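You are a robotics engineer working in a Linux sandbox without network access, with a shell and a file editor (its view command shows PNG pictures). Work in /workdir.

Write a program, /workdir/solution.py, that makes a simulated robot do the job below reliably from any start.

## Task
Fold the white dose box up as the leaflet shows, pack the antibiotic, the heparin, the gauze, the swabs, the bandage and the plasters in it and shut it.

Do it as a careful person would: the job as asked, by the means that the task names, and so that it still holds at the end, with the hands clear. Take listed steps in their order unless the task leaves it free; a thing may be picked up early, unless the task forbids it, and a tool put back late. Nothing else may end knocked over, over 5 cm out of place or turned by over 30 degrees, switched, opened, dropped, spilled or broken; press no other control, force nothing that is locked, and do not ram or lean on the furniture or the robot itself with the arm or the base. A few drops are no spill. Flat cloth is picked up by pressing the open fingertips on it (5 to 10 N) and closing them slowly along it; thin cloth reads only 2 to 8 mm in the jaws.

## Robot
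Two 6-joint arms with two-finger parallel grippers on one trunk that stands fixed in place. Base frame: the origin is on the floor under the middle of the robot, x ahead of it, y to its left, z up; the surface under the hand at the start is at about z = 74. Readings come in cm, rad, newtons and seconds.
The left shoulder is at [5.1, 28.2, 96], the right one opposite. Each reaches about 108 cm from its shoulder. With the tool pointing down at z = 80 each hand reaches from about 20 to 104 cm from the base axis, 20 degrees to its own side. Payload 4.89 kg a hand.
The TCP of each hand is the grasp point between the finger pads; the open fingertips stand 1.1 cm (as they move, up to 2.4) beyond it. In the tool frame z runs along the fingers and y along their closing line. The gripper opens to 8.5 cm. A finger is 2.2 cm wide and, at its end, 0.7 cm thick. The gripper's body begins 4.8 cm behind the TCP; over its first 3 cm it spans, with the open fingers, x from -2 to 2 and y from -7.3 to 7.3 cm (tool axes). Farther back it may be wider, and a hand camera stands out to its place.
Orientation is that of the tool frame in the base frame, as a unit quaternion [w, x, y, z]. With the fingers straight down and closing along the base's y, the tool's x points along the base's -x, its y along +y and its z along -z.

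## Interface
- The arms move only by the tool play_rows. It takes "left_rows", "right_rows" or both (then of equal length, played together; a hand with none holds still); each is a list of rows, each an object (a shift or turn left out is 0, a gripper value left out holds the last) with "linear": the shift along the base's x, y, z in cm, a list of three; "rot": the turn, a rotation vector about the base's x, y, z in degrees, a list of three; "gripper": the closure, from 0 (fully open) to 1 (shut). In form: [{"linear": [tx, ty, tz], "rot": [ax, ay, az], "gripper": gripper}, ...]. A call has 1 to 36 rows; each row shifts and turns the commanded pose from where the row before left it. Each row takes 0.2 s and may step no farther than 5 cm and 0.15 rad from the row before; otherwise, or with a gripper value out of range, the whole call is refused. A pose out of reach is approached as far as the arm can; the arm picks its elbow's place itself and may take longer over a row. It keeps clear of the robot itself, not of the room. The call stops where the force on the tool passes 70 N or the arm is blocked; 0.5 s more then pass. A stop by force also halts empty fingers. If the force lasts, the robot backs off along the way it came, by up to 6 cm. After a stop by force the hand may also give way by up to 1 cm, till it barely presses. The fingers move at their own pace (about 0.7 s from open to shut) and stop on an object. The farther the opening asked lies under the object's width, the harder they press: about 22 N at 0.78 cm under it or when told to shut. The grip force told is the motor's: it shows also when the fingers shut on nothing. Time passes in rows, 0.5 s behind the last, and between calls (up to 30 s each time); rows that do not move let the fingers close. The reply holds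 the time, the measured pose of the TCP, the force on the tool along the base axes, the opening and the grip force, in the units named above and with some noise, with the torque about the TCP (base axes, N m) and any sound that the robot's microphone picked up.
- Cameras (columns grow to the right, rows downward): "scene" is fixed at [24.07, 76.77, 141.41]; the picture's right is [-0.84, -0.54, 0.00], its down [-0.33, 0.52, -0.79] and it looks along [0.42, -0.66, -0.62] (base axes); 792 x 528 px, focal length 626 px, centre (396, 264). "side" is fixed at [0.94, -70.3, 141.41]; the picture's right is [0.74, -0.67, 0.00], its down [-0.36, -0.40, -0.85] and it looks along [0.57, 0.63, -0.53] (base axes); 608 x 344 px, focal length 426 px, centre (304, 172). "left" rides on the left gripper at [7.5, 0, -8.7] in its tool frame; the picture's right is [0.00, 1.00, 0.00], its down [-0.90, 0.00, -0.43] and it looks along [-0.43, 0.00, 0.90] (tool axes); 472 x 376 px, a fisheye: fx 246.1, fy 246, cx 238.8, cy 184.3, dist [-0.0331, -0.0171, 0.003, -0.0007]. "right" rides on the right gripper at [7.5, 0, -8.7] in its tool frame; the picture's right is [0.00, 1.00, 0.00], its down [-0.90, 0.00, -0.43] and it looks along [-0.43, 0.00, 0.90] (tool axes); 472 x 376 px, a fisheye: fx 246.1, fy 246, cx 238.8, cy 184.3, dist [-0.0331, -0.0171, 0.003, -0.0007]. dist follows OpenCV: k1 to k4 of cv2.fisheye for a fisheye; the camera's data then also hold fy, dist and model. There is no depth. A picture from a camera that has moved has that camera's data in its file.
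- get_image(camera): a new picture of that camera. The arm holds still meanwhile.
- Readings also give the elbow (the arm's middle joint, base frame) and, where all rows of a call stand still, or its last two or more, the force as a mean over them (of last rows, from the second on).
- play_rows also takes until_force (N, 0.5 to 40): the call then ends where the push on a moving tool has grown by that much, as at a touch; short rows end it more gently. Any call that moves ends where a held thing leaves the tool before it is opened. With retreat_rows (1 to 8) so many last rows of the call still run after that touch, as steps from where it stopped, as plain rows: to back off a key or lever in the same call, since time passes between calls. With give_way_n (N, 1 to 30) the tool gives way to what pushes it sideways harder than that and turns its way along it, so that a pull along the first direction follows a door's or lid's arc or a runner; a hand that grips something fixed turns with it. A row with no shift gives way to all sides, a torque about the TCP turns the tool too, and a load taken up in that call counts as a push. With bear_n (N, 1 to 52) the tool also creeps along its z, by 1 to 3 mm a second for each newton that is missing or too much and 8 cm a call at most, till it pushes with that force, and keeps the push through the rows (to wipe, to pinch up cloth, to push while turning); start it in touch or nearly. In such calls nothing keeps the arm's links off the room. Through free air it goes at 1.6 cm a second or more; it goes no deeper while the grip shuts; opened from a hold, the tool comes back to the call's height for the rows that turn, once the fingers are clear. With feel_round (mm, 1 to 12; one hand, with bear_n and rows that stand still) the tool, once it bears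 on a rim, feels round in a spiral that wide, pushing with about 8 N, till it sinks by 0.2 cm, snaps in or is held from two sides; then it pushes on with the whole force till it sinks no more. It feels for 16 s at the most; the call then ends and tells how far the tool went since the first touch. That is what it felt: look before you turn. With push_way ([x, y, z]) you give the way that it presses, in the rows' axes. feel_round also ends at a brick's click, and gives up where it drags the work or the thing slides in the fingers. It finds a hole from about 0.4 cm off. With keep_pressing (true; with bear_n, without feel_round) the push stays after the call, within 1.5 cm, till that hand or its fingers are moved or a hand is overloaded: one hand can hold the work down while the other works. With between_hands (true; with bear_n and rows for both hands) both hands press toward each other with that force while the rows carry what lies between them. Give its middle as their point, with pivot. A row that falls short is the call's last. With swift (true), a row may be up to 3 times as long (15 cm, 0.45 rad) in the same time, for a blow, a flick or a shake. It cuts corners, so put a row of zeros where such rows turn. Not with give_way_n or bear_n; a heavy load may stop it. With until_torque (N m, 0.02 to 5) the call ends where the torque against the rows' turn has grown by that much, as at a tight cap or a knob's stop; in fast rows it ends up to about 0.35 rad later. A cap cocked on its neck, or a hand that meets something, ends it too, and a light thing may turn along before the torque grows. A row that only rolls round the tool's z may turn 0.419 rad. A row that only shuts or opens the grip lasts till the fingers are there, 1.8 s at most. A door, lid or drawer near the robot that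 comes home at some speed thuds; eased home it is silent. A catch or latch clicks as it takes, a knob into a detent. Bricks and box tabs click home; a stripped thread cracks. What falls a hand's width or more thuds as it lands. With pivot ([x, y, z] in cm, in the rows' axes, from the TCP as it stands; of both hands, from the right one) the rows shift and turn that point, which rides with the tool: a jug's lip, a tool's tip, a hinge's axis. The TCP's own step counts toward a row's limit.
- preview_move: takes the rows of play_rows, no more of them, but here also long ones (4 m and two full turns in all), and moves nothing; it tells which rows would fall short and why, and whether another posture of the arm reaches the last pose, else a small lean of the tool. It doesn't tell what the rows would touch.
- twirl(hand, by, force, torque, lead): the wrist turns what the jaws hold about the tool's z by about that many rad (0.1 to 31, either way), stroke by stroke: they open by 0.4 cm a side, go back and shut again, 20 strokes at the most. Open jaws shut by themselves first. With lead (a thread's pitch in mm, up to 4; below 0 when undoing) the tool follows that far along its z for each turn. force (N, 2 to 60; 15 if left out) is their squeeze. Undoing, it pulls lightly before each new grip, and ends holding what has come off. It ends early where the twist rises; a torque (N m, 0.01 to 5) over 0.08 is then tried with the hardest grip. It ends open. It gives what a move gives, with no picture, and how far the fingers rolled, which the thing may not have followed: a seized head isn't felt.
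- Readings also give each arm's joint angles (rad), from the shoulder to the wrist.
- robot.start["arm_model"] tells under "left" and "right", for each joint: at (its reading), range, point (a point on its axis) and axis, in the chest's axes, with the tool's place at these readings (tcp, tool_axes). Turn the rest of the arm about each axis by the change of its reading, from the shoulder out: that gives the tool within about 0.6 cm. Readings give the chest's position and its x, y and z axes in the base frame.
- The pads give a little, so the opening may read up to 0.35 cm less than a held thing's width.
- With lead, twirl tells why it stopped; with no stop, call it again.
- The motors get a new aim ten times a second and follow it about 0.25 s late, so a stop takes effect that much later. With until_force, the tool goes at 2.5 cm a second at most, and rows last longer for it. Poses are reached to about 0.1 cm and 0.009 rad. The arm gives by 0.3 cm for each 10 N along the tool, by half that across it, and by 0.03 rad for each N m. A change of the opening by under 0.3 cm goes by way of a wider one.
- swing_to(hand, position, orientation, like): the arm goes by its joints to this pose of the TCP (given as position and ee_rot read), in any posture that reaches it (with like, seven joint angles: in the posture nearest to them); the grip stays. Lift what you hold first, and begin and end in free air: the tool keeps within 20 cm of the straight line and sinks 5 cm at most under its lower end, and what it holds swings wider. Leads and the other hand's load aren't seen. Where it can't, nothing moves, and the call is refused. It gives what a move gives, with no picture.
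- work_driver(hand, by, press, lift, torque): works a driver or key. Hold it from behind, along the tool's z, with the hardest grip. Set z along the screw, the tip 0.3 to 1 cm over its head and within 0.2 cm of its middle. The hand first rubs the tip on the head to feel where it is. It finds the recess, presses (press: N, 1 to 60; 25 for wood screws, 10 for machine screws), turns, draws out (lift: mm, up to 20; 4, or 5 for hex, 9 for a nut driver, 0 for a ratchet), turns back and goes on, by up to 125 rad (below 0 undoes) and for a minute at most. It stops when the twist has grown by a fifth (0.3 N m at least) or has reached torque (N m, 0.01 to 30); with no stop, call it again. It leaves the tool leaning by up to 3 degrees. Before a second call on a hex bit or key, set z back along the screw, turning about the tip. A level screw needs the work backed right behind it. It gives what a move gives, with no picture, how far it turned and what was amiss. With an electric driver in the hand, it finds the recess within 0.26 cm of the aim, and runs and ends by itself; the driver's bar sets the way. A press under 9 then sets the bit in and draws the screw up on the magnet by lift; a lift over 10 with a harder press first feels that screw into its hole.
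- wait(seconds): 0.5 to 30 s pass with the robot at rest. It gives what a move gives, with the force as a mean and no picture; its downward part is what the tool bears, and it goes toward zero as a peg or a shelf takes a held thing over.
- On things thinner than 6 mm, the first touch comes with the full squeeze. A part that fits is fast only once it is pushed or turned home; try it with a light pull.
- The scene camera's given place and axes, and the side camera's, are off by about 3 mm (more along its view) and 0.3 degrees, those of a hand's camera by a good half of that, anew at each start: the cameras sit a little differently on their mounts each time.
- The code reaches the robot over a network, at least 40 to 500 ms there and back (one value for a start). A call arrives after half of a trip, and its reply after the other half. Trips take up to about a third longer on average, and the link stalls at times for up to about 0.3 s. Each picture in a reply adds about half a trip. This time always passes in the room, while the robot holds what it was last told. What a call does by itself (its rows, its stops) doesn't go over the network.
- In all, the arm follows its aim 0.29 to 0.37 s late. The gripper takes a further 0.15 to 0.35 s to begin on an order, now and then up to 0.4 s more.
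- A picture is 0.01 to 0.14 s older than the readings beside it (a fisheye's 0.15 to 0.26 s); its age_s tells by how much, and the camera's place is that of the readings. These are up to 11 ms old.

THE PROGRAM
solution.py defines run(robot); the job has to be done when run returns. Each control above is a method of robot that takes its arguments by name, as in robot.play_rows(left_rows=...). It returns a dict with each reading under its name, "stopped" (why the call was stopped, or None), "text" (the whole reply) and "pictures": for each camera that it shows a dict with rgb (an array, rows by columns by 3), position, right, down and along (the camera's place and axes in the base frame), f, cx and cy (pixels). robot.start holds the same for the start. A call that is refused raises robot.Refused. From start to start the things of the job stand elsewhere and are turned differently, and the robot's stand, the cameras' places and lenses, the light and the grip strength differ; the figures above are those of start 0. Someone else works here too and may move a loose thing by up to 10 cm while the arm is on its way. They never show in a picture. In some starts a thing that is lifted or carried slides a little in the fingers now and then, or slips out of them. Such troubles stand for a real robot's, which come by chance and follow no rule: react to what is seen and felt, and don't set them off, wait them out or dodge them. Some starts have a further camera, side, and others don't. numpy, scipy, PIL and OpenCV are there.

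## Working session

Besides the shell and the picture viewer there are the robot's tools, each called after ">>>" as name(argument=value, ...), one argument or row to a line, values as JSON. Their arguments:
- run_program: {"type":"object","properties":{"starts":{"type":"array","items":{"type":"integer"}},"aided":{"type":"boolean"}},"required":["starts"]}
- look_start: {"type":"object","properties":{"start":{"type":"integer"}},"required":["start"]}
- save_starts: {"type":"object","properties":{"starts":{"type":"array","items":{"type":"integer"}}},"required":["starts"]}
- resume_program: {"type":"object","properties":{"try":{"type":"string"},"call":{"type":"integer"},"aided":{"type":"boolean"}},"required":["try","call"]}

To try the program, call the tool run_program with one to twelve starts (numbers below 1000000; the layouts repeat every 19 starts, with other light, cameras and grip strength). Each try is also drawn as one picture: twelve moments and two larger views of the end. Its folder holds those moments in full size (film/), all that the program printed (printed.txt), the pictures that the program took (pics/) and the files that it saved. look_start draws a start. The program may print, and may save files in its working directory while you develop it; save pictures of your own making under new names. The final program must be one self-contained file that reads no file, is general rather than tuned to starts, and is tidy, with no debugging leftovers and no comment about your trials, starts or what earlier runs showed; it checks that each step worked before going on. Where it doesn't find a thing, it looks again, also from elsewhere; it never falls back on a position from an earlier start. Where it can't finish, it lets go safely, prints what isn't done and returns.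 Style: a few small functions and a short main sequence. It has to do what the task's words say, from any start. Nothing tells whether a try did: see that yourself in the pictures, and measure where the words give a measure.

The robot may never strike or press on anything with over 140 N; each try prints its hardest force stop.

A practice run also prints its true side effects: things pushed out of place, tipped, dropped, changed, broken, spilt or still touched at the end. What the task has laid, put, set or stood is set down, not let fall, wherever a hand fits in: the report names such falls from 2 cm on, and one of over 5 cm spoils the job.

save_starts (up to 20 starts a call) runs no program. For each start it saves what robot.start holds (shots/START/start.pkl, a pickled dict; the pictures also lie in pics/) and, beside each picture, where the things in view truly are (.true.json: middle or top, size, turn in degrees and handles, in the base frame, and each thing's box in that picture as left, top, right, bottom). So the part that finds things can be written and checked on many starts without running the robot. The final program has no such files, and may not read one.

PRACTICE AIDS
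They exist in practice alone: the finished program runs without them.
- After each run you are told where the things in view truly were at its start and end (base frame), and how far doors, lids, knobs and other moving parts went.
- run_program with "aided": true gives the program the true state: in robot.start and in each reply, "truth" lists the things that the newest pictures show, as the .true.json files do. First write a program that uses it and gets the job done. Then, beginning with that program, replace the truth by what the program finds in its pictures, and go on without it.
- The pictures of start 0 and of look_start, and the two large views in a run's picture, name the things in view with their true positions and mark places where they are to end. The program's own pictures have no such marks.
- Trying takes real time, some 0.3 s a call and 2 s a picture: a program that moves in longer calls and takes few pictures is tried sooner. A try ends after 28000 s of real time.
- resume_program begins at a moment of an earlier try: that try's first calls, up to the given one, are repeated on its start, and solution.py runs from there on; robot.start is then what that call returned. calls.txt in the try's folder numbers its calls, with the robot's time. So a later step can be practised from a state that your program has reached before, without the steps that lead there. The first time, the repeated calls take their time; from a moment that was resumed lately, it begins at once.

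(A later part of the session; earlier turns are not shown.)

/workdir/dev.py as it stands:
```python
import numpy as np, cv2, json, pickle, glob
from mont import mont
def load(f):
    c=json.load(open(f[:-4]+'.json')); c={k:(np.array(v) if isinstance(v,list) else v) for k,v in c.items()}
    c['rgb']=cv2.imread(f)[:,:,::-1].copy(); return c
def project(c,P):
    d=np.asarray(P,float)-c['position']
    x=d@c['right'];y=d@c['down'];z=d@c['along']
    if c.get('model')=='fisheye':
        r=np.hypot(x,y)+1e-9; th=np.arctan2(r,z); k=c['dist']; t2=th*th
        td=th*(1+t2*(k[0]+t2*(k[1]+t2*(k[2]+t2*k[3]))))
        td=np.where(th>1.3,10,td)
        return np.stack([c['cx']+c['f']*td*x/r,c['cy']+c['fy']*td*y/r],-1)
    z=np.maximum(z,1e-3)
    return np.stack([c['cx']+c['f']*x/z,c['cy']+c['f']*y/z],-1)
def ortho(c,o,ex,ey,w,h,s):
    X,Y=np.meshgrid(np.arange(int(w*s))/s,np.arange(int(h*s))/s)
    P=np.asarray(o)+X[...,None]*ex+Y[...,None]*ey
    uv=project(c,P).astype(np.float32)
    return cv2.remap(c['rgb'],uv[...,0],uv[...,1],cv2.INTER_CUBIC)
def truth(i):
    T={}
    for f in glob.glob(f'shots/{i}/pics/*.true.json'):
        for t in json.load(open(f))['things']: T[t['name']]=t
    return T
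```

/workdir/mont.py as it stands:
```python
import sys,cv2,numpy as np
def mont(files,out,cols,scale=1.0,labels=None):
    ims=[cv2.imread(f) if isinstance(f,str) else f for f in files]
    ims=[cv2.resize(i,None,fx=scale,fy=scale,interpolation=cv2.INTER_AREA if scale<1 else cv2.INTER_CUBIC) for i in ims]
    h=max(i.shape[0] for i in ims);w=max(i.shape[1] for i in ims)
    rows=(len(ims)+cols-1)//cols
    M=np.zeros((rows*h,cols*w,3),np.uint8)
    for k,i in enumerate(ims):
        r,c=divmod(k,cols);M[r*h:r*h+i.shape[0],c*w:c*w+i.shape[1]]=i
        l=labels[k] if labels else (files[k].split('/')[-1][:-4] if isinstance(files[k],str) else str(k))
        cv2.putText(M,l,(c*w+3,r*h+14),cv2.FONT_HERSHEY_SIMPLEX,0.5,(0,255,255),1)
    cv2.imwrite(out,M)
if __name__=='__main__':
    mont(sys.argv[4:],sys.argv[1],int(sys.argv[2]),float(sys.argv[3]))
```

View /workdir/start0/pics/000_scene.png

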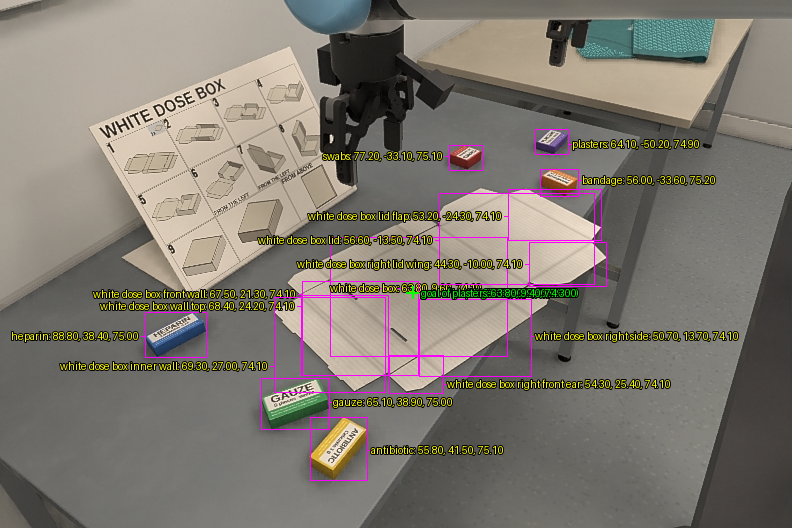

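```bash
cd /workdir && for r in 026 028 031 033 037 038; do echo "== $r"; awk '/^def run\(robot\)/{f=1} f' runs/${r}_start6/solution.py; done; sed -E "s/ +/ /g; s/\[ /[/g; s/\| \| box \[([0-9.]+), ([-0-9.]+), [0-9.]+\] ([-0-9.]+) /| \1 \2 \3 /; s/'//g; s/ w[0-9]+\]/]/" runs/037_start6/log.txt | cut -c1-230
```

```text
== 026
def run(robot):
    b=Bot(robot)
    kw={64:dict(N=16),66:dict(N=20)}.get(round(b.o[0])); log(kw)
    pin(b,'right',0,-1,n=50)
    side(b,'left',1,1,**kw); b.frame()
    side(b,'left',-1,1,**kw); b.frame()
    unpin(b,'right',3); pin(b,'right',0,-5,n=45)
    ear(b,'left',-1,1); ear(b,'left',1,1); b.frame()
    front(b); curl(b); raise_front(b); roll(b)
    b.pic('left');b.pic('scene')
== 028
def run(robot):
    b=Bot(robot)
    front(b); curl(b); raise_front(b); roll(b)
    b.pic('right')
== 031
def run(robot):
    b=Bot(robot); b.p['left']=b.p['left']-np.array(b.last['left_force'])*0.02
    raise_front(b); roll(b)
    b.pic('right')
== 033
def run(robot):
    b=Bot(robot); h='left'
    R=rx(14)*rz(-90)
    p=b.tip(h); log(p)
    for n in(6,10,15,20,26):
        bear(b,h,n,V,6,'push%d'%n)
        log(b.last['text'][-300:])
        if 'click' in b.last['text']: break
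    b.pic('right')
    b.sync(h); p=b.tip(h)
    b.go(h,[(p-V*2,rx(14)*rz(-90)),(p-V*2+UP*10,rz(-90))],tag='up')
    b.pic('right')
== 037
def run(robot):
    b=Bot(robot); h='left'
    R=ry(-48); p=A(-9.5,8.9,6.1)-low(R)
    b.go('right',[(A(-13,0,10),R),(p+UP*2-U*4,R),(p+UP*1.2-U*1,R),(p+UP*.5,R)],tag='over top')
    assert np.linalg.norm(b.tip('right')-p)<1
    for n in(8,16,26,36):
        bear(b,'right',n,-UP,7,'top%d'%n)
        if 'click' in b.last['text']: log(b.last['text'][-300:])
    b.sync('right'); b.go('right',[(p+UP*1.5-U,R),(p+UP*2-U*4,R),(A(-13,0,10),R),(A(0,-10,10),rx(35))],tag='off')
    b.sync(h); p=b.tip(h)
    b.go(h,[(p-V*0.5+UP,rx(14)*rz(-90)),(p-V*2+UP*10,rz(-90))],tag='up')
    b.pic('right')
== 038
def run(robot):
    b=Bot(robot)
    b.go('right',[(A(0,-18,14),rx(15))],tag='away')
    pin(b,'left',0,0,n=45); b.frame()
    ear(b,'right',-1,-1); ear(b,'right',1,-1)
    b.go('right',[(A(14,-30,12),rx(15))],tag='away')
    unpin(b,'left',10); b.go('left',[(A(0,-10,14),rx(-35))]); pin(b,'left',0,-26,n=50); b.frame()
    crease(b,'right',A(10.75,-26,0),U,4.55,rz(0),-V,125); b.frame()
    b.go('right',[(A(10,-36,10),rx(28)),(A(-10,-36,10),rx(28))])
    crease(b,'right',A(-10.75,-26,0),-U,4.55,rz(0),-V,125); b.frame()
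    unpin(b,'left',3); pin(b,'left',0,-19,n=50)
    b.go('right',[(A(-14,-38,10),rz(45))])
    crease(b,'right',A(0,-33.25,0),-V,4.75,rz(90),-U,155)
    b.pic('scene')
[145.6] over top r:[-8.75 8.91 7.56] F[0.1 0.6 0.1] o0.0 | 67.0 8.5 -169.0 0 {iw: 120.2, fw: 90.5, wt: 59.2, rfe: 90.0, rs: 87.9, ls: 87.9}
[147.6] top8 r:[-8.71 8.87 6.6 ] F[0.2 -0.9 8.2] o0.0 | 67.0 8.5 -169.0 0 {iw: 119.9, fw: 90.5, wt: 59.5, rfe: 90.0, rs: 87.9, ls: 87.9}
[149.7] top16 r:[-8.73 8.85 6.53] F[-0.5 -1.2 17.2] o0.0 | 67.0 8.5 -169.0 0 {iw: 119.1, fw: 90.5, wt: 60.4, rfe: 90.0, rs: 88.0, ls: 88.0}
[151.7] top26 r:[-8.72 8.85 6.48] F[-2.9 -3.4 24.5] o0.0 | 67.0 8.5 -169.0 0 {iw: 114.4, fw: 90.2, wt: 65.4, rfe: 89.7, rs: 88.1, ls: 88.1}
[153.7] top36 r:[-8.72 8.82 6.28] F[-3.6 -4.9 35.9] o0.0 | heard: click, click | box [67.0, 8.6, 74.1] -169.0 0 {iw: 99.7, fw: 89.6, wt: 80.7, rfe: 89.6, rs: 88.8, ls: 88.8}
ght_joint angles: [0.829, 0.86, 0.0, 1.717, 3.335, 2.037, 0.457]
right_elbow: [27.67, -17.57, 123.6]
right joints allow a turn about the tools z of: [2.618, -3.491]
chest position: [-0.1, -0.05, 96.01]
chest axes: [[1.0, 0.0, 0.0013], [0.0, 1.0, 0.0006], [-0.0013, -0.0006, 1.0]]
heard: click, click
[157.0] off r:[-0.02 -9.83 8.33] F[0.5 0.2 0.2] o0.0 | 67.0 8.6 -169.0 0 {iw: 99.6, fw: 89.6, wt: 80.8, rfe: 89.6, ls: 88.8, rs: 88.8}
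[159.2] up l:[-0.05 6.36 9.35] F[0.8 -0.5 0.5] o0.0 | 66.9 8.8 -169.0 0 {wt: 79.4, iw: 99.7, fw: 89.6, rfe: 89.6, rs: 88.8}
```

```bash
cd /workdir && python3 -c "
from dev import *
import numpy as np
fs=[f'shots/{i}/pics/000_scene.png' for i in range(19)]
mont(fs[:12],'v/a.png',3,0.62,[str(i) for i in range(12)])
"; cat kin.py | head -80
```

```text
import numpy as np, pickle
from scipy.spatial.transform import Rotation as Rot
M=pickle.load(open('/workdir/shots/0/start.pkl','rb'))['arm_model']
J=[0,1,3,4,5,6]
def rod(a,t):
    K=np.array([[0,-a[2],a[1]],[a[2],0,-a[0]],[-a[1],a[0],0]]); return np.eye(3)+np.sin(t)*K+(1-np.cos(t))*K@K
class Arm:
    def __init__(s,h):
        m=M[h]; s.h=h; s.q0=np.array(m['at'])[J]; s.P=np.array(m['point'])[J]+[0,0,96]; s.A=np.array(m['axis'])[J]; s.A/=np.linalg.norm(s.A,axis=1)[:,None]
        s.tcp=np.array(m['tcp'])+[0,0,96]; s.R0=np.diag([-1.,1,-1]); s.lim=np.array(m['range'])[J]; s.q=s.q0.copy()
    def fk(s,q):
        R=np.eye(3);t=np.zeros(3);P=[];A=[]
        for i in range(6):
            p=R@s.P[i]+t;a=R@s.A[i];P.append(p);A.append(a)
            r=rod(a,q[i]-s.q0[i]);R=r@R;t=r@(t-p)+p
        return R@s.tcp+t,R@s.R0,np.array(P),np.array(A)
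    def ik(s,p,R,it=30):
        q=s.q.copy()
        for k in range(it):
            x,X,P,A=s.fk(q); E=R@X.T
            w=Rot.from_matrix(E).as_rotvec()
            e=np.r_[p-x,20*w]
            if np.linalg.norm(e)<0.01: break
            Jm=np.vstack([np.cross(A,x-P).T,20*A.T])
            d=np.linalg.solve(Jm.T@Jm+np.eye(6)*0.3,Jm.T@e); d*=min(1,0.3/np.abs(d).max())
            q=np.clip(q+d,s.lim[:,0],s.lim[:,1])
        s.q=q; return np.linalg.norm(e)
    def caps(s,opening=0):
        x,X,P,A=s.fk(s.q); T=lambda *a: x+X@np.array(a,float)
        n=lambda v:v/np.linalg.norm(v)
        w1,w2,w3=P[3],P[4],P[5]; a1=n(w2-w1); a2=n(w3-w2); z=X[:,2]
        o=opening/2; dz=2.4-1.3*(opening/8.5)**2
        C=[('fore',P[2],w1,4.2),('upper',P[1],P[2]+a1*12.6,5.5),('w1',w1-a1*3,w2-a1*1,4.1),('w2',w2-a2*2,w3,4.1),('w3',w3-z*2.5,w3+z*8,4.1),
           ('body',T(0,0,-14),T(0,0,-10),4.1),('cam',T(7.5,0,-9.7),T(8.2,0,-11),2.3),('mount',T(3,0,-13),T(7.5,0,-11),1.2)]
        for sg in(1,-1):
            for ex in(0.7,-0.7): C+=[('pad',T(ex,sg*(o+0.35),dz-0.35),T(ex,sg*(o+0.35),dz-3.5),0.38)]
            C+=[('foll',T(0,sg*(o+0.6),dz-3.2),T(0,sg*(o+2.0),dz-5.3),1.1),('coup',T(0,sg*(o+2.0),dz-5.3),T(0,sg*(5.2+o*0.2),-6.6-o*0.5),1.1),('link',T(0,sg*(o+0.9),dz-5.2),T(0,sg*1.3,-7.7),1.4)]
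        return C
def pts(C):
    P=[];r=[];N=[]
    for nme,a,b,rad in C:
        k=max(2,int(np.linalg.norm(b-a)/max(0.6,rad*0.5))+1)
        P+=list(np.linspace(a,b,k));r+=[rad]*k;N+=[nme]*k
    return np.array(P),np.array(r),N
def clearance(C1,C2):
    P,r,N=pts(C1);Q,q,K=pts(C2)
    D=np.linalg.norm(P[:,None]-Q[None],axis=2)-r[:,None]-q[None]
    i,j=np.unravel_index(D.argmin(),D.shape); return round(D[i,j],1),N[i],K[j]
DOWN=Rot.from_quat([0,1,0,0])
def rx(a): return Rot.from_euler('x',a,degrees=True)
def ry(a): return Rot.from_euler('y',a,degrees=True)
def rz(a): return Rot.from_euler('z',a,degrees=True)
def put(arm,box,tip,R,path=True):
    B=rz(box[2]);Q=B*R*DOWN;p=np.array([box[0],box[1],74])+B.apply(tip)-Q.apply([0,0,2.4])
    x,X,_,_=arm.fk(arm.q);X=Rot.from_matrix(X);rv=(Q*X.inv()).as_rotvec()
    n=int(np.linalg.norm(rv)/0.4)+1
    for k in range(1,n+1): e=arm.ik(x+(p-x)*k/n,(Rot.from_rotvec(rv*k/n)*X).as_matrix(),30 if k==n else 5)
    return e
BOXES=[(63.8,9.6,-17),(55.3,5.8,0),(70.5,3.4,-19),(73.6,.2,19),(70.7,14.8,-9),(65.4,.4,9),(66,8.3,11),(63.9,-2.2,7),(65.5,6.3,-17),(74.4,13.1,17),(75.5,11,8),(73.7,.1,-10),(77,6.1,-3),(65.1,6.3,-27),(61.2,-1.8,-18),(70.1,15.9,4),(72.7,5.6,4),(61.7,4.3,12),(78,-2.9,11)]
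```

View /workdir/v/a.png

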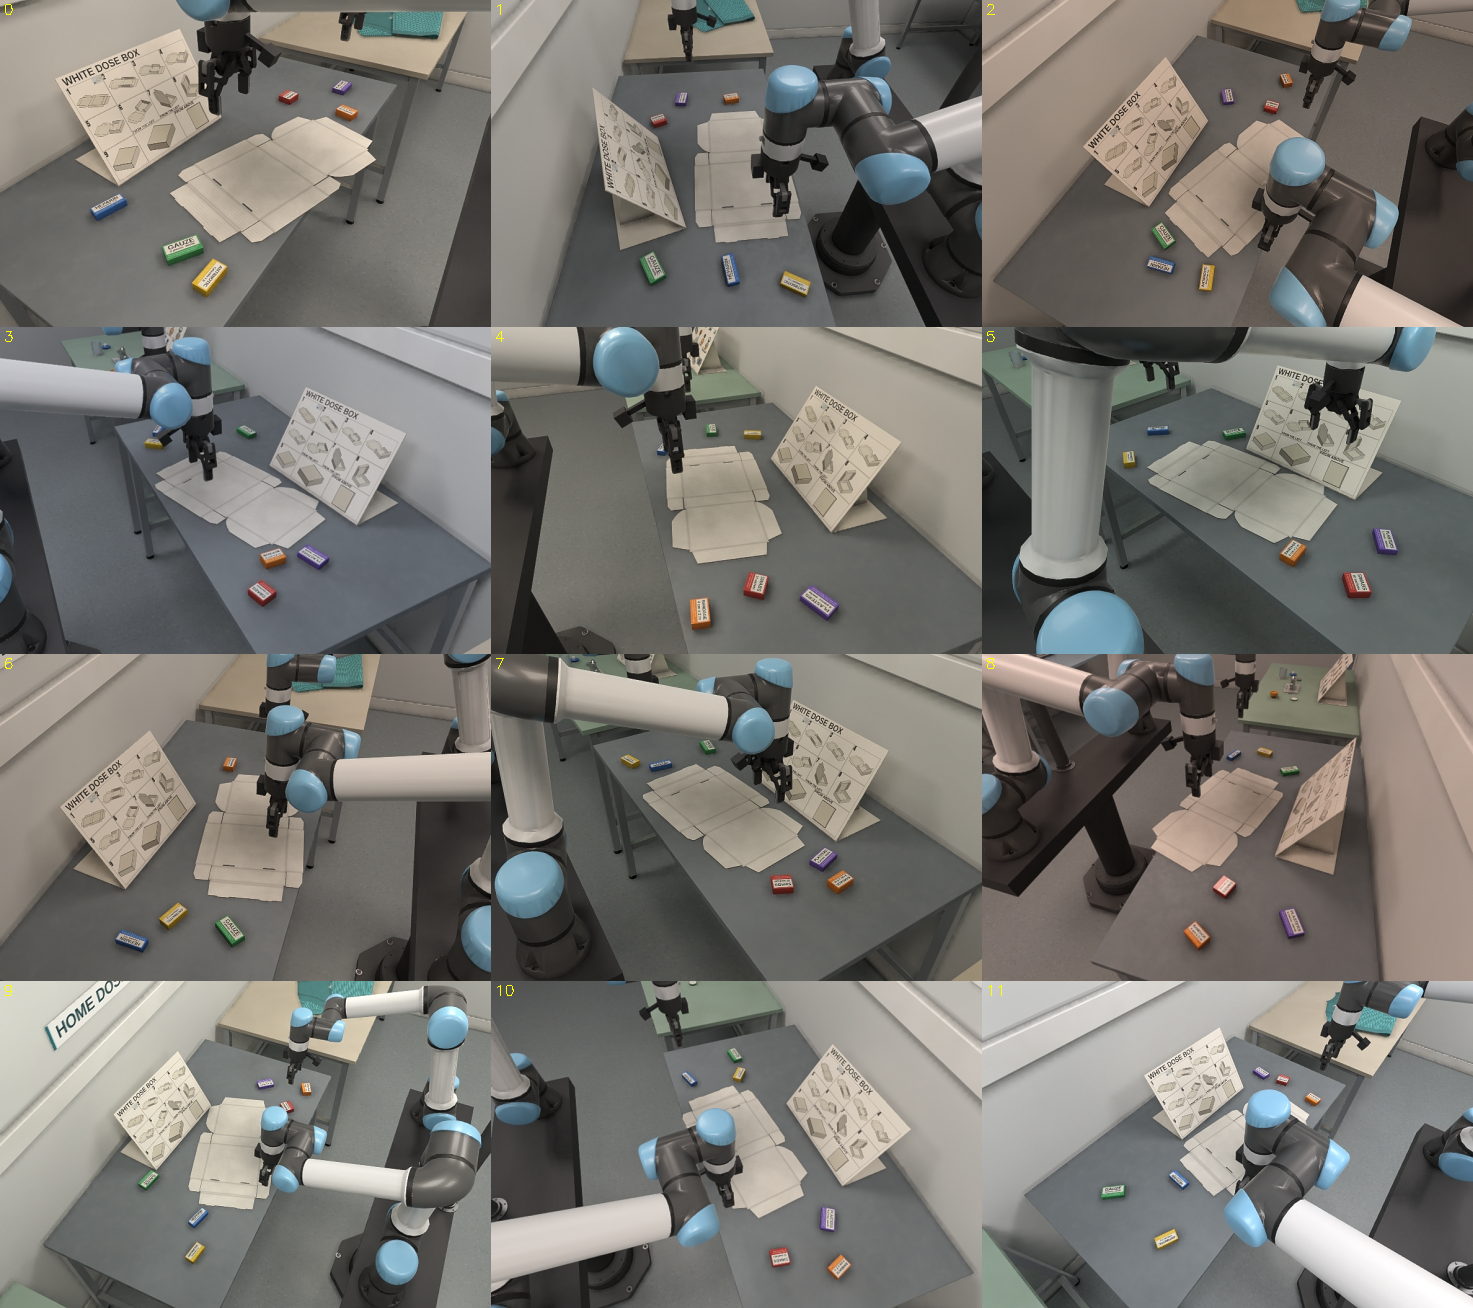

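```bash
cd /workdir && for r in 026_start6 028_start6 031_start6 032_start6 034_start6 035_start6 036_start6; do echo "== $r"; case $r in 032*|034*|035*|036*) awk '/^def run\(robot\)/{f=1} f' runs/${r}/solution.py;; esac; done; for r in 031_start6 032_start6 036_start6; do echo == $r; sed -E "s/ +/ /g; s/\[ /[/g; s/\| \| box \[([0-9.]+), ([-0-9.]+), [0-9.]+\] ([-0-9.]+) /| \1 \2 \3 /; s/'//g; s/ w[0-9]+\]/]/" runs/$r/log.txt | grep '^\[' | cut -c1-200; done
```

```text
== 026_start6
== 028_start6
== 031_start6
== 032_start6
def run(robot):
    b=Bot(robot); h='left'
    for n,rows in((10,12),(16,12),(24,12),(32,10)):
        bear(b,h,n,A(0,0.3,-0.95),rows,'bear%d'%n)
        if b.truth()['wall top']['now']>45: break
    else: return
    b.sync(h); b.p[h]=b.p[h]-np.array(b.last['left_force'])*0.02
    for keys in [[(89,50,100,4.1,14)],[(89,60,102,4.2,14)],[(89,70,102,4.2,14)]]:
        r=b.go(h,[at(*k) for k in keys],tag='down %s'%(keys[-1],),until_force=25)
        if r['stopped']: break
    for n in(10,16,22):
        bear(b,h,n,V,6,'push%d'%n)
    b.pic('right')
    b.sync(h); p=b.tip(h)
    b.go(h,[(p-V*2,rx(14)*rz(-90)),(p-V*2+UP*10,rz(-90))],tag='up')
== 034_start6
def run(robot):
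    b=Bot(robot); h='left'
    bearmove(b,h,12,V,UP*1.6,10,'up12')
    bearmove(b,h,18,V,UP*0.3,6,'up18')
    for k in range(3):
        bearmove(b,h,20,V,-UP*0.7,4,'down20')
        if 'click' in b.last['text']: log(b.last['text'][-300:])
    b.pic('right')
    b.sync(h); p=b.tip(h)
    b.go(h,[(p-V*2,rx(14)*rz(-90)),(p-V*2+UP*10,rz(-90))],tag='up')
    b.pic('right')
== 035_start6
def run(robot):
    b=Bot(robot); h='left'
    bearmove(b,h,16,V,-UP*1.9,8,'down16')
    b.press(h,25,8,push_way=[0,0,-1])
    unpin(b,'right',12)
    R=rx(10)*ry(-42); p=A(-8,9.3,6.1)-low(R)
    b.go('right',[(A(-9,0,13),R),(p+UP*3,R),(p+UP*.5,R)],tag='over top')
    for n in(8,16,26,36):
        bear(b,'right',n,-UP,7,'top%d'%n)
        if 'click' in b.last['text']: log(b.last['text'][-300:])
    b.sync('right'); b.go('right',[(p+UP*4,R),(A(-9,0,13),R),(A(0,-10,10),rx(35))],tag='off')
    b.sync(h); p=b.tip(h)
    b.go(h,[(p-V*0.5+UP,rx(14)*rz(-90)),(p-V*2+UP*10,rz(-90))],tag='up')
    b.pic('right')
== 036_start6
def run(robot):
    b=Bot(robot); h='left'
    R=rx(10)*ry(-48); p=A(-9.5,9.3,6.1)-low(R)
    b.go('right',[(A(-13,0,10),R),(p+UP*2-U*4,R),(p+UP*1.2-U*1,R),(p+UP*.5,R)],tag='over top')
    assert np.linalg.norm(b.tip('right')-p)<1
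    for n in(8,16,26,36):
        bear(b,'right',n,-UP,7,'top%d'%n)
        if 'click' in b.last['text']: log(b.last['text'][-300:])
    b.sync('right'); b.go('right',[(p+UP*1.5-U,R),(p+UP*2-U*4,R),(A(-13,0,10),R),(A(0,-10,10),rx(35))],tag='off')
    b.sync(h); p=b.tip(h)
    b.go(h,[(p-V*0.5+UP,rx(14)*rz(-90)),(p-V*2+UP*10,rz(-90))],tag='up')
    b.pic('right')
== 031_start6
[96.0] back off l:[0.12 20.06 8.02] F[0.4 0. 0.6] o0.0 | 66.8 8.2 -169.0 0 {iw: 53.9, wt: 6.7, fw: 1.0}
[98.9] straddle l:[-0.12 16.58 1.9 ] F[-0.3 -0.1 0.9] o3.48 | 66.8 8.2 -169.0 0 {iw: 53.9, wt: 6.7, fw: 1.0, rfe: 87.4, lfe: 87.1}
[100.6] grip l:[-0.08 16.53 1.84] F[-0.8 -2.8 0.4] o0.25 | 66.8 8.2 -169.0 0 {iw: 55.0, wt: 6.1, rfe: 87.4, lfe: 87.1}
[103.0] lift l:[-0.04 12.58 6.86] F[-2.1 0.2 -5.6] o0.25 | 66.9 8.3 -169.0 0 {iw: 45.4, wt: 6.1, fw: 54.7, rfe: 87.4, lfe: 87.1}
[104.2] lower l:[-0.01 14.77 5.21] F[-1.6 -2.5 -2.2] o0.25 | 66.9 8.3 -169.0 0 {iw: 51.3, wt: 6.6, fw: 31.6, rfe: 87.4, lfe: 87.1}
[107.7] let go l:[0.02 14.78 10.1 ] F[-0.2 -1. 1.1] o3.49 | 66.9 8.3 -169.0 0 {iw: 51.7, wt: 6.6, fw: 24.0}
[111.8] behind l:[-0.02 17.5 1.58] F[-0.1 -0.5 -0.3] o0.01 | 66.9 8.3 -169.0 0 {iw: 51.7, wt: 6.6, fw: 24.0, rfe: 87.4, lfe: 87.1}
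[113.6] apex50 l:[0.13 14.4 3.38] F[0.2 2.8 0.2] o0.01 | 66.9 8.3 -169.0 0 {wt: 6.6, iw: 51.7, fw: 48.9, lfe: 87.1, rfe: 87.4}
[115.8] apex88 l:[0.04 11.03 5.09] F[0.8 2.7 -0.9] o0.01 | 66.9 8.3 -169.0 0 {wt: 6.6, iw: 51.7, fw: 87.8, rfe: 89.2, lfe: 89.3}
[119.1] out l:[0.11 7. 7.6 ] F[0.3 -0.1 0.9] o0.01 | 66.9 8.3 -169.0 0 {iw: 73.3, wt: 9.6, fw: 82.4, lfe: 88.4, rfe: 88.0}
[120.6] down (88, 13, 85, 4.1, 10) l:[0.18 6.17 5.91] F[-0.6 0.4 2.7] o0.01 | 66.9 8.3 -169.0 0 {iw: 87.3, wt: 12.1, fw: 86.7, lfe: 89.1, rfe: 88.9}
[122.0] down (89, 22, 98, 3.2, 10) l:[0.16 5.56 4.69] F[-1.4 -0.9 6.1] o0.01 | 66.9 8.3 -169.0 0 {iw: 100.4, wt: 14.5, fw: 89.8, lfe: 89.9, rfe: 90.2}
[123.6] down (89, 46, 104, 4.1, 14) l:[0.21 5.67 4.3 ] F[1.4 -2. 3.2] o0.01 | stopped in row 3 (left hand): F | box [66.9, 8.3, 74.1] -169.0 0 {iw: 105.3, wt: 16.1, fw: 89.2, lfe: 89.5, rfe: 89.4}
== 032_start6
[125.1] bear10 l:[0.08 5.66 4.22] F[-1.8 -0.9 7. ] o0.0 | 66.9 8.3 -169.0 0 {iw: 107.7, wt: 16.3, fw: 89.6, lfe: 89.8, rfe: 89.9, rs: 82.6}
[128.1] bear16 l:[0.1 5.88 3.35] F[1.7 -3.1 10.9] o0.0 | 66.9 8.3 -169.0 0 {iw: 114.5, wt: 23.3, fw: 89.4, lfe: 89.5, rfe: 89.5, ls: 84.5}
[131.2] bear24 l:[0.11 6.43 1.05] F[1.7 -6.2 5.6] o0.0 | 66.9 8.3 -169.0 0 {iw: 118.0, fw: 89.7, wt: 44.1, lfe: 89.6, rfe: 89.6, ls: 86.7}
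[133.8] bear32 l:[0.03 6.68 0.39] F[-8.4 -8. 30.2] o0.0 | 66.9 8.3 -169.0 0 {iw: 120.6, fw: 90.0, wt: 43.5, rfe: 89.6, lfe: 89.6, rs: 87.2}
== 036_start6
[145.4] over top r:[-8.84 9.8 7.64] F[0. 0.7 0.2] o0.0 | 67.0 8.5 -169.0 0 {iw: 120.2, fw: 90.5, wt: 59.2, rfe: 90.0, rs: 87.9, ls: 87.9}
[147.4] top8 r:[-8.73 9.74 6.5 ] F[0.3 0. 6.9] o0.0 | 67.0 8.5 -169.0 0 {iw: 120.1, fw: 90.5, wt: 59.3, rfe: 90.0, rs: 87.9, ls: 87.9}
[149.5] top16 r:[-8.75 9.8 6.39] F[-0.6 1.4 15.6] o0.0 | 67.0 8.5 -169.0 0 {iw: 119.9, fw: 90.5, wt: 59.5, rfe: 90.0, rs: 88.0, ls: 88.0}
[151.5] top26 r:[-8.72 9.91 6.23] F[-0.4 4.8 24.8] o0.0 | 67.0 8.5 -169.0 0 {iw: 119.5, fw: 90.5, wt: 60.0, rfe: 90.0, rs: 88.0, ls: 88.0}
[153.5] top36 r:[-8.74 10. 6.18] F[-0.7 4.7 36.7] o0.0 | 67.0 8.5 -169.0 0 {iw: 118.9, fw: 90.5, wt: 60.6, rfe: 90.0, rs: 88.0, ls: 88.0}
[156.6] off r:[0. -10.1 8.21] F[-0.1 0.6 0.6] o0.0 | 67.1 8.6 -167.0 0 {iw: 118.9, fw: 90.5, wt: 60.6, rfe: 90.0, ls: 88.0, rs: 88.0}
[158.8] up l:[-0.03 6.36 9.33] F[-0.2 1.2 -0.1] o0.0 | 66.5 11.3 -168.0 0 {iw: 72.9, wt: 33.7, fw: 52.1, rfe: 87.5}
```

```bash
cd /workdir && python3 -c "
from dev import *
fs=[f'shots/{i}/pics/000_{c}.png' for i in (0,5,12) for c in ('left','right')]+['runs/037_start6/pics/'+f for f in sorted(__import__('os').listdir('runs/037_start6/pics')) if f.endswith('.png')][-1:]+['runs/042_start6/pics/'+f for f in sorted(__import__('os').listdir('runs/042_start6/pics')) if f.endswith('.png')][-1:]
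mont(fs,'v/a.png',4,0.9)
for i in range(19):
    T=truth(i); print(i,[ (k[:3],np.round(T[k]['centre'][:2]).astype(int).tolist()) for k in ('antibiotic','heparin','gauze','swabs','bandage','plasters') if k in T], T['white dose box']['centre'][:2], round(T['white dose box']['yaw']%360-180), [k for k in T if 'dose' not in k and 'goal' not in k and k not in ('antibiotic','heparin','gauze','swabs','bandage','plasters')])
"; cat maps.py
```

```text
0 [('ant', [56, 42]), ('hep', [89, 38]), ('gau', [65, 39]), ('swa', [77, -33]), ('ban', [56, -34]), ('pla', [64, -50])] [63.8, 9.6] -17 []
1 [('ant', [46, 41]), ('hep', [62, 35]), ('gau', [83, 33]), ('swa', [86, -28]), ('ban', [56, -40]), ('pla', [77, -42])] [55.3, 5.8] 0 []
2 [('ant', [65, 32]), ('hep', [79, 35]), ('gau', [83, 26]), ('swa', [71, -40]), ('ban', [71, -57]), ('pla', [90, -37])] [70.5, 3.4] -19 []
3 [('ant', [63, 35]), ('hep', [68, 46]), ('gau', [99, 28]), ('swa', [62, -50]), ('ban', [71, -41]), ('pla', [81, -45])] [73.6, 0.2] 19 []
4 [('ant', [94, 38]), ('hep', [58, 40]), ('gau', [79, 48]), ('swa', [67, -33]), ('ban', [52, -36]), ('pla', [79, -42])] [70.7, 14.8] -9 []
5 [('ant', [49, 26]), ('hep', [68, 36]), ('gau', [87, 14]), ('swa', [58, -54]), ('ban', [55, -38]), ('pla', [76, -52])] [65.4, 0.4] 9 []
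6 [('ant', [78, 41]), ('hep', [86, 51]), ('gau', [62, 41]), ('swa', [58, -31]), ('ban', [87, -31]), ('pla', [64, -43])] [66.0, 8.3] 11 []
7 [('ant', [51, 33]), ('hep', [59, 24]), ('gau', [81, 28]), ('swa', [62, -48]), ('ban', [76, -56]), ('pla', [78, -46])] [63.9, -2.2] 7 []
8 [('ant', [71, 45]), ('hep', [57, 38]), ('gau', [85, 32]), ('swa', [75, -35]), ('ban', [72, -52]), ('pla', [96, -41])] [65.5, 6.3] -17 []
9 [('ant', [70, 55]), ('hep', [75, 42]), ('gau', [102, 35]), ('swa', [65, -25]), ('ban', [61, -40]), ('pla', [80, -36])] [74.4, 13.1] 17 []
10 [('ant', [88, 38]), ('hep', [66, 42]), ('gau', [90, 51]), ('swa', [73, -42]), ('ban', [89, -50]), ('pla', [93, -36])] [75.5, 11.0] 8 []
11 [('ant', [69, 44]), ('hep', [81, 26]), ('gau', [97, 44]), ('swa', [79, -47]), ('ban', [61, -44]), ('pla', [91, -45])] [73.7, 0.1] -10 []
12 [('ant', [72, 40]), ('hep', [99, 32]), ('gau', [88, 40]), ('swa', [60, -38]), ('ban', [70, -48]), ('pla', [98, -35])] [77.0, 6.1] -3 []
13 [('ant', [64, 44]), ('hep', [58, 35]), ('gau', [82, 44]), ('swa', [65, -30]), ('ban', [57, -36]), ('pla', [79, -32])] [65.1, 6.3] -27 []
14 [('ant', [47, 25]), ('hep', [71, 28]), ('gau', [49, 33]), ('swa', [55, -56]), ('ban', [53, -47]), ('pla', [71, -46])] [61.2, -1.8] -18 []
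15 [('ant', [62, 43]), ('hep', [48, 51]), ('gau', [76, 49]), ('swa', [48, -29]), ('ban', [61, -43]), ('pla', [86, -40])] [70.1, 15.9] 4 []
16 [('ant', [52, 17]), ('hep', [66, 36]), ('gau', [87, 37]), ('swa', [76, -41]), ('ban', [63, -41]), ('pla', [58, -57])] [72.7, 5.6] 4 []
17 [('ant', [69, 39]), ('hep', [54, 42]), ('gau', [89, 26]), ('swa', [58, -41]), ('ban', [50, -40]), ('pla', [82, -51])] [61.7, 4.3] 12 []
18 [('ant', [63, 34]), ('hep', [67, 44]), ('gau', [77, 32]), ('swa', [69, -54]), ('ban', [84, -50]), ('pla', [63, -41])] [78.0, -2.9] 11 []
from dev import *
ims=[]
for i in range(19):
    L=[]
    for cam in('scene','left','right','side'):
        try:c=load(f'shots/{i}/pics/000_{cam}.png')
        except Exception: continue
        L.append((cam,ortho(c,[115,65,74],np.array([0,-1,0]),np.array([-1,0,0]),135,85,2.8)))
    D=dict(L); 
    im=D['scene'].copy()
    T=truth(i)
    ims.append(im)
mont(ims,'v/a.png',4,1,[str(i) for i in range(19)])
print({k:(v.get('centre'),v.get('size'),v.get('yaw')) for k,v in truth(0).items() if 'dose' not in k})
```

View /workdir/v/a.png

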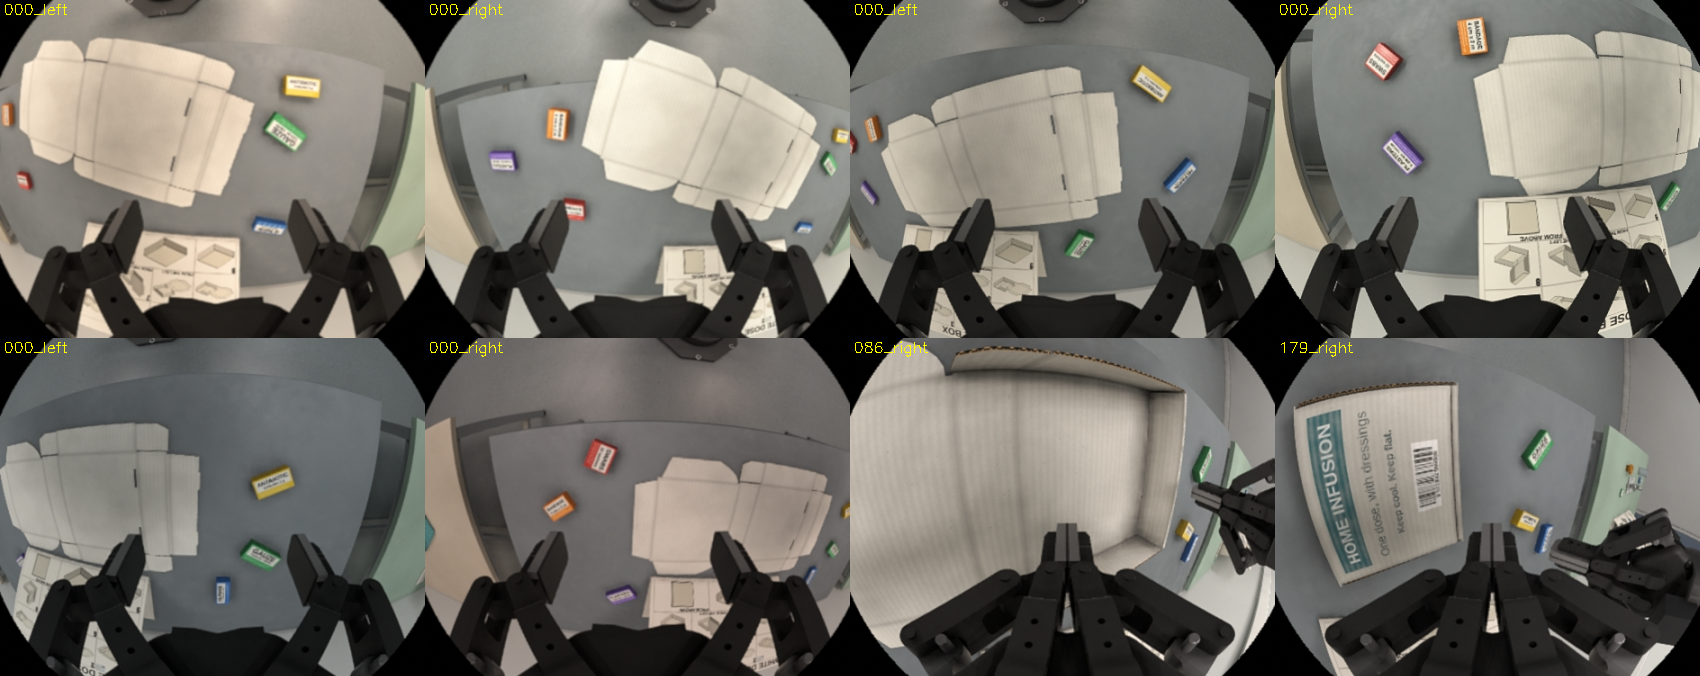

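```bash
cd /workdir && cat k2.py | head -40; python3 -c "
from dev import *
print([truth(i)['white dose box']['centre'][2] for i in range(19)])
import pickle
s=pickle.load(open('shots/3/start.pkl','rb')); print(s.keys()); print(s['text'][:600]); print(s['arm_model']['left']['range'])
for i in range(19):
    s=pickle.load(open(f'shots/{i}/start.pkl','rb')); print(i,s['left_position'],s['right_position'],s['chest position'],s['left_ee_rot'])
"
```

```text
from kin import *
def test(name,L,R,oL=0,oR=0,boxes=BOXES):
    out=[]
    for bx in boxes:
        a,b=Arm('left'),Arm('right')
        e1=put(a,bx,np.array(L[0],float),L[1]); e2=put(b,bx,np.array(R[0],float),R[1])
        c=clearance(a.caps(oL),b.caps(oR)); out.append((c[0] if max(e1,e2)<0.2 else -99,c[1],c[2]))
    cs=[o[0] for o in out]; i=int(np.argmin(cs))
    print(name,'min',out[i],i,'med',np.median(cs),'b6',cs[6] if len(cs)>6 else '', 'unreach',[k for k,c in enumerate(cs) if c==-99])
if __name__=='__main__':
    test('now',((0,8,.3),rx(14)*rz(-90)),((0,-5,.3),rx(35)))
    for ul,ur in((0,7),(-3,7),(-5,6),(0,-7),(3,-7),(5,-6)):
        for nm,R in(('rx45',rx(45)),('rx40 ry',rx(40)*ry(20*np.sign(ur))),('rx55',rx(55)),('ry40',rx(20)*ry(40*np.sign(ur)))):
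            test(f'{ul} {ur} {nm}',((ul,8,.3),rx(5)*rz(-90)),((ur,9.3,5.8),R))
[74.1, 74.1, 74.1, 74.1, 74.1, 74.1, 74.1, 74.1, 74.1, 74.2, 74.1, 74.1, 74.1, 74.1, 74.1, 74.1, 74.1, 74.1, 74.1]
dict_keys(['stopped', 'text', 't', 'left_position', 'left_ee_rot', 'left_force', 'left_moment', 'left_opening', 'left_grasp_force', 'left_joint angles', 'left_elbow', 'right_position', 'right_ee_rot', 'right_force', 'right_moment', 'right_opening', 'right_grasp_force', 'right_joint angles', 'right_elbow', 'chest position', 'chest axes', 'pictures', 'arm_model'])
t: 0.0
left_position: [66.11, 31.04, 98.8]
left_ee_rot: [0.0, 0.0, 1.0, 0.0]
left_force: [-1.4, 0.6, 0.5]
left_moment: [0.01, 0.05, 0.01]
left_opening: 8.52
left_grasp_force: 0.1
left_joint angles: [-0.04, 0.307, 0.0, 1.616, 1.923, 1.571, -0.042]
left_elbow: [18.98, 42.16, 136.27]
right_position: [55.84, -30.34, 103.17]
right_ee_rot: [0.0, 0.0, 1.0, 0.0]
right_force: [-0.5, -0.5, -0.4]
right_moment: [-0.01, 0.02, 0.0]
right_opening: 8.51
right_grasp_force: 0.0
right_joint angles: [-0.035, 0.042, 0.0, 1.815, 1.857, 1.571, -0.035]
right_elbow: [7.71, -41.48, 138.81]
chest position: [0.02, 0.02, 
[[-2.96706, 2.96706], [-1.65806, 1.95477], [0.0, 0.0], [0.03491, 2.86234], [-1.15192, 4.76475], [-2.96706, 2.96706], [-3.05433, 3.05433]]
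0 [60.89, 25.13, 106.83] [53.37, -17.1, 107.94] [-0.01, -0.0, 95.99] [0.0, 0.0, 1.0, 0.0]
1 [51.83, 29.87, 100.16] [70.56, -29.28, 103.11] [0.01, 0.0, 96.0] [0.0, 0.0, 1.0, 0.0]
2 [52.63, 19.3, 102.83] [56.63, -25.06, 101.87] [-0.0, -0.01, 96.0] [0.0, 0.0, 1.0, 0.0]
3 [66.11, 31.04, 98.8] [55.84, -30.34, 103.17] [0.02, 0.02, 96.0] [0.0, 0.0, 1.0, 0.0]
4 [65.64, 28.49, 103.18] [53.16, -17.74, 104.71] [-0.0, -0.01, 96.01] [0.0, 0.0, 1.0, 0.0]
5 [55.05, 10.55, 105.07] [68.01, -35.53, 102.92] [-0.0, -0.01, 96.01] [0.0, -0.001, 1.0, 0.0]
6 [54.72, 23.78, 101.96] [65.71, -16.6, 98.78] [0.01, -0.0, 95.98] [0.0, -0.001, 1.0, 0.0]
7 [53.37, 17.18, 99.26] [60.73, -41.72, 102.16] [-0.01, 0.0, 95.99] [0.0, 0.0, 1.0, 0.0]
8 [62.56, 31.75, 100.63] [65.77, -25.65, 105.4] [0.01, -0.01, 96.0] [0.0, 0.0, 1.0, 0.0]
9 [52.31, 28.77, 101.5] [61.62, -20.13, 101.21] [-0.0, 0.01, 96.0] [0.0, 0.0, 1.0, 0.0]
10 [62.14, 30.93, 106.82] [61.02, -23.96, 97.37] [-0.02, 0.0, 96.01] [0.0, 0.0, 1.0, 0.0]
11 [51.0, 23.29, 103.52] [56.52, -29.88, 107.47] [0.01, -0.0, 96.02] [0.0, 0.0, 1.0, 0.0]
12 [66.48, 30.18, 102.34] [57.53, -30.35, 107.38] [0.0, -0.0, 95.99] [0.0, 0.0, 1.0, 0.0]
13 [54.32, 34.34, 100.15] [59.18, -24.21, 98.18] [0.01, -0.01, 95.99] [0.0, 0.0, 1.0, 0.0]
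14 [56.84, 20.89, 100.04] [55.59, -41.07, 97.24] [0.01, 0.01, 95.99] [0.0, 0.0, 1.0, 0.0]
15 [66.44, 45.69, 105.52] [64.2, -20.51, 104.04] [-0.02, -0.01, 96.0] [0.0, 0.0, 1.0, 0.0]
16 [53.7, 16.12, 106.25] [56.47, -25.61, 103.69] [0.0, -0.0, 96.0] [0.0, 0.0, 1.0, 0.0]
17 [61.42, 31.96, 98.87] [61.0, -32.57, 108.03] [-0.02, 0.0, 96.0] [0.0, -0.001, 1.0, 0.0]
18 [54.36, 13.6, 107.62] [59.44, -33.02, 100.09] [0.02, -0.0, 96.01] [0.0, -0.001, 1.0, 0.0]
```

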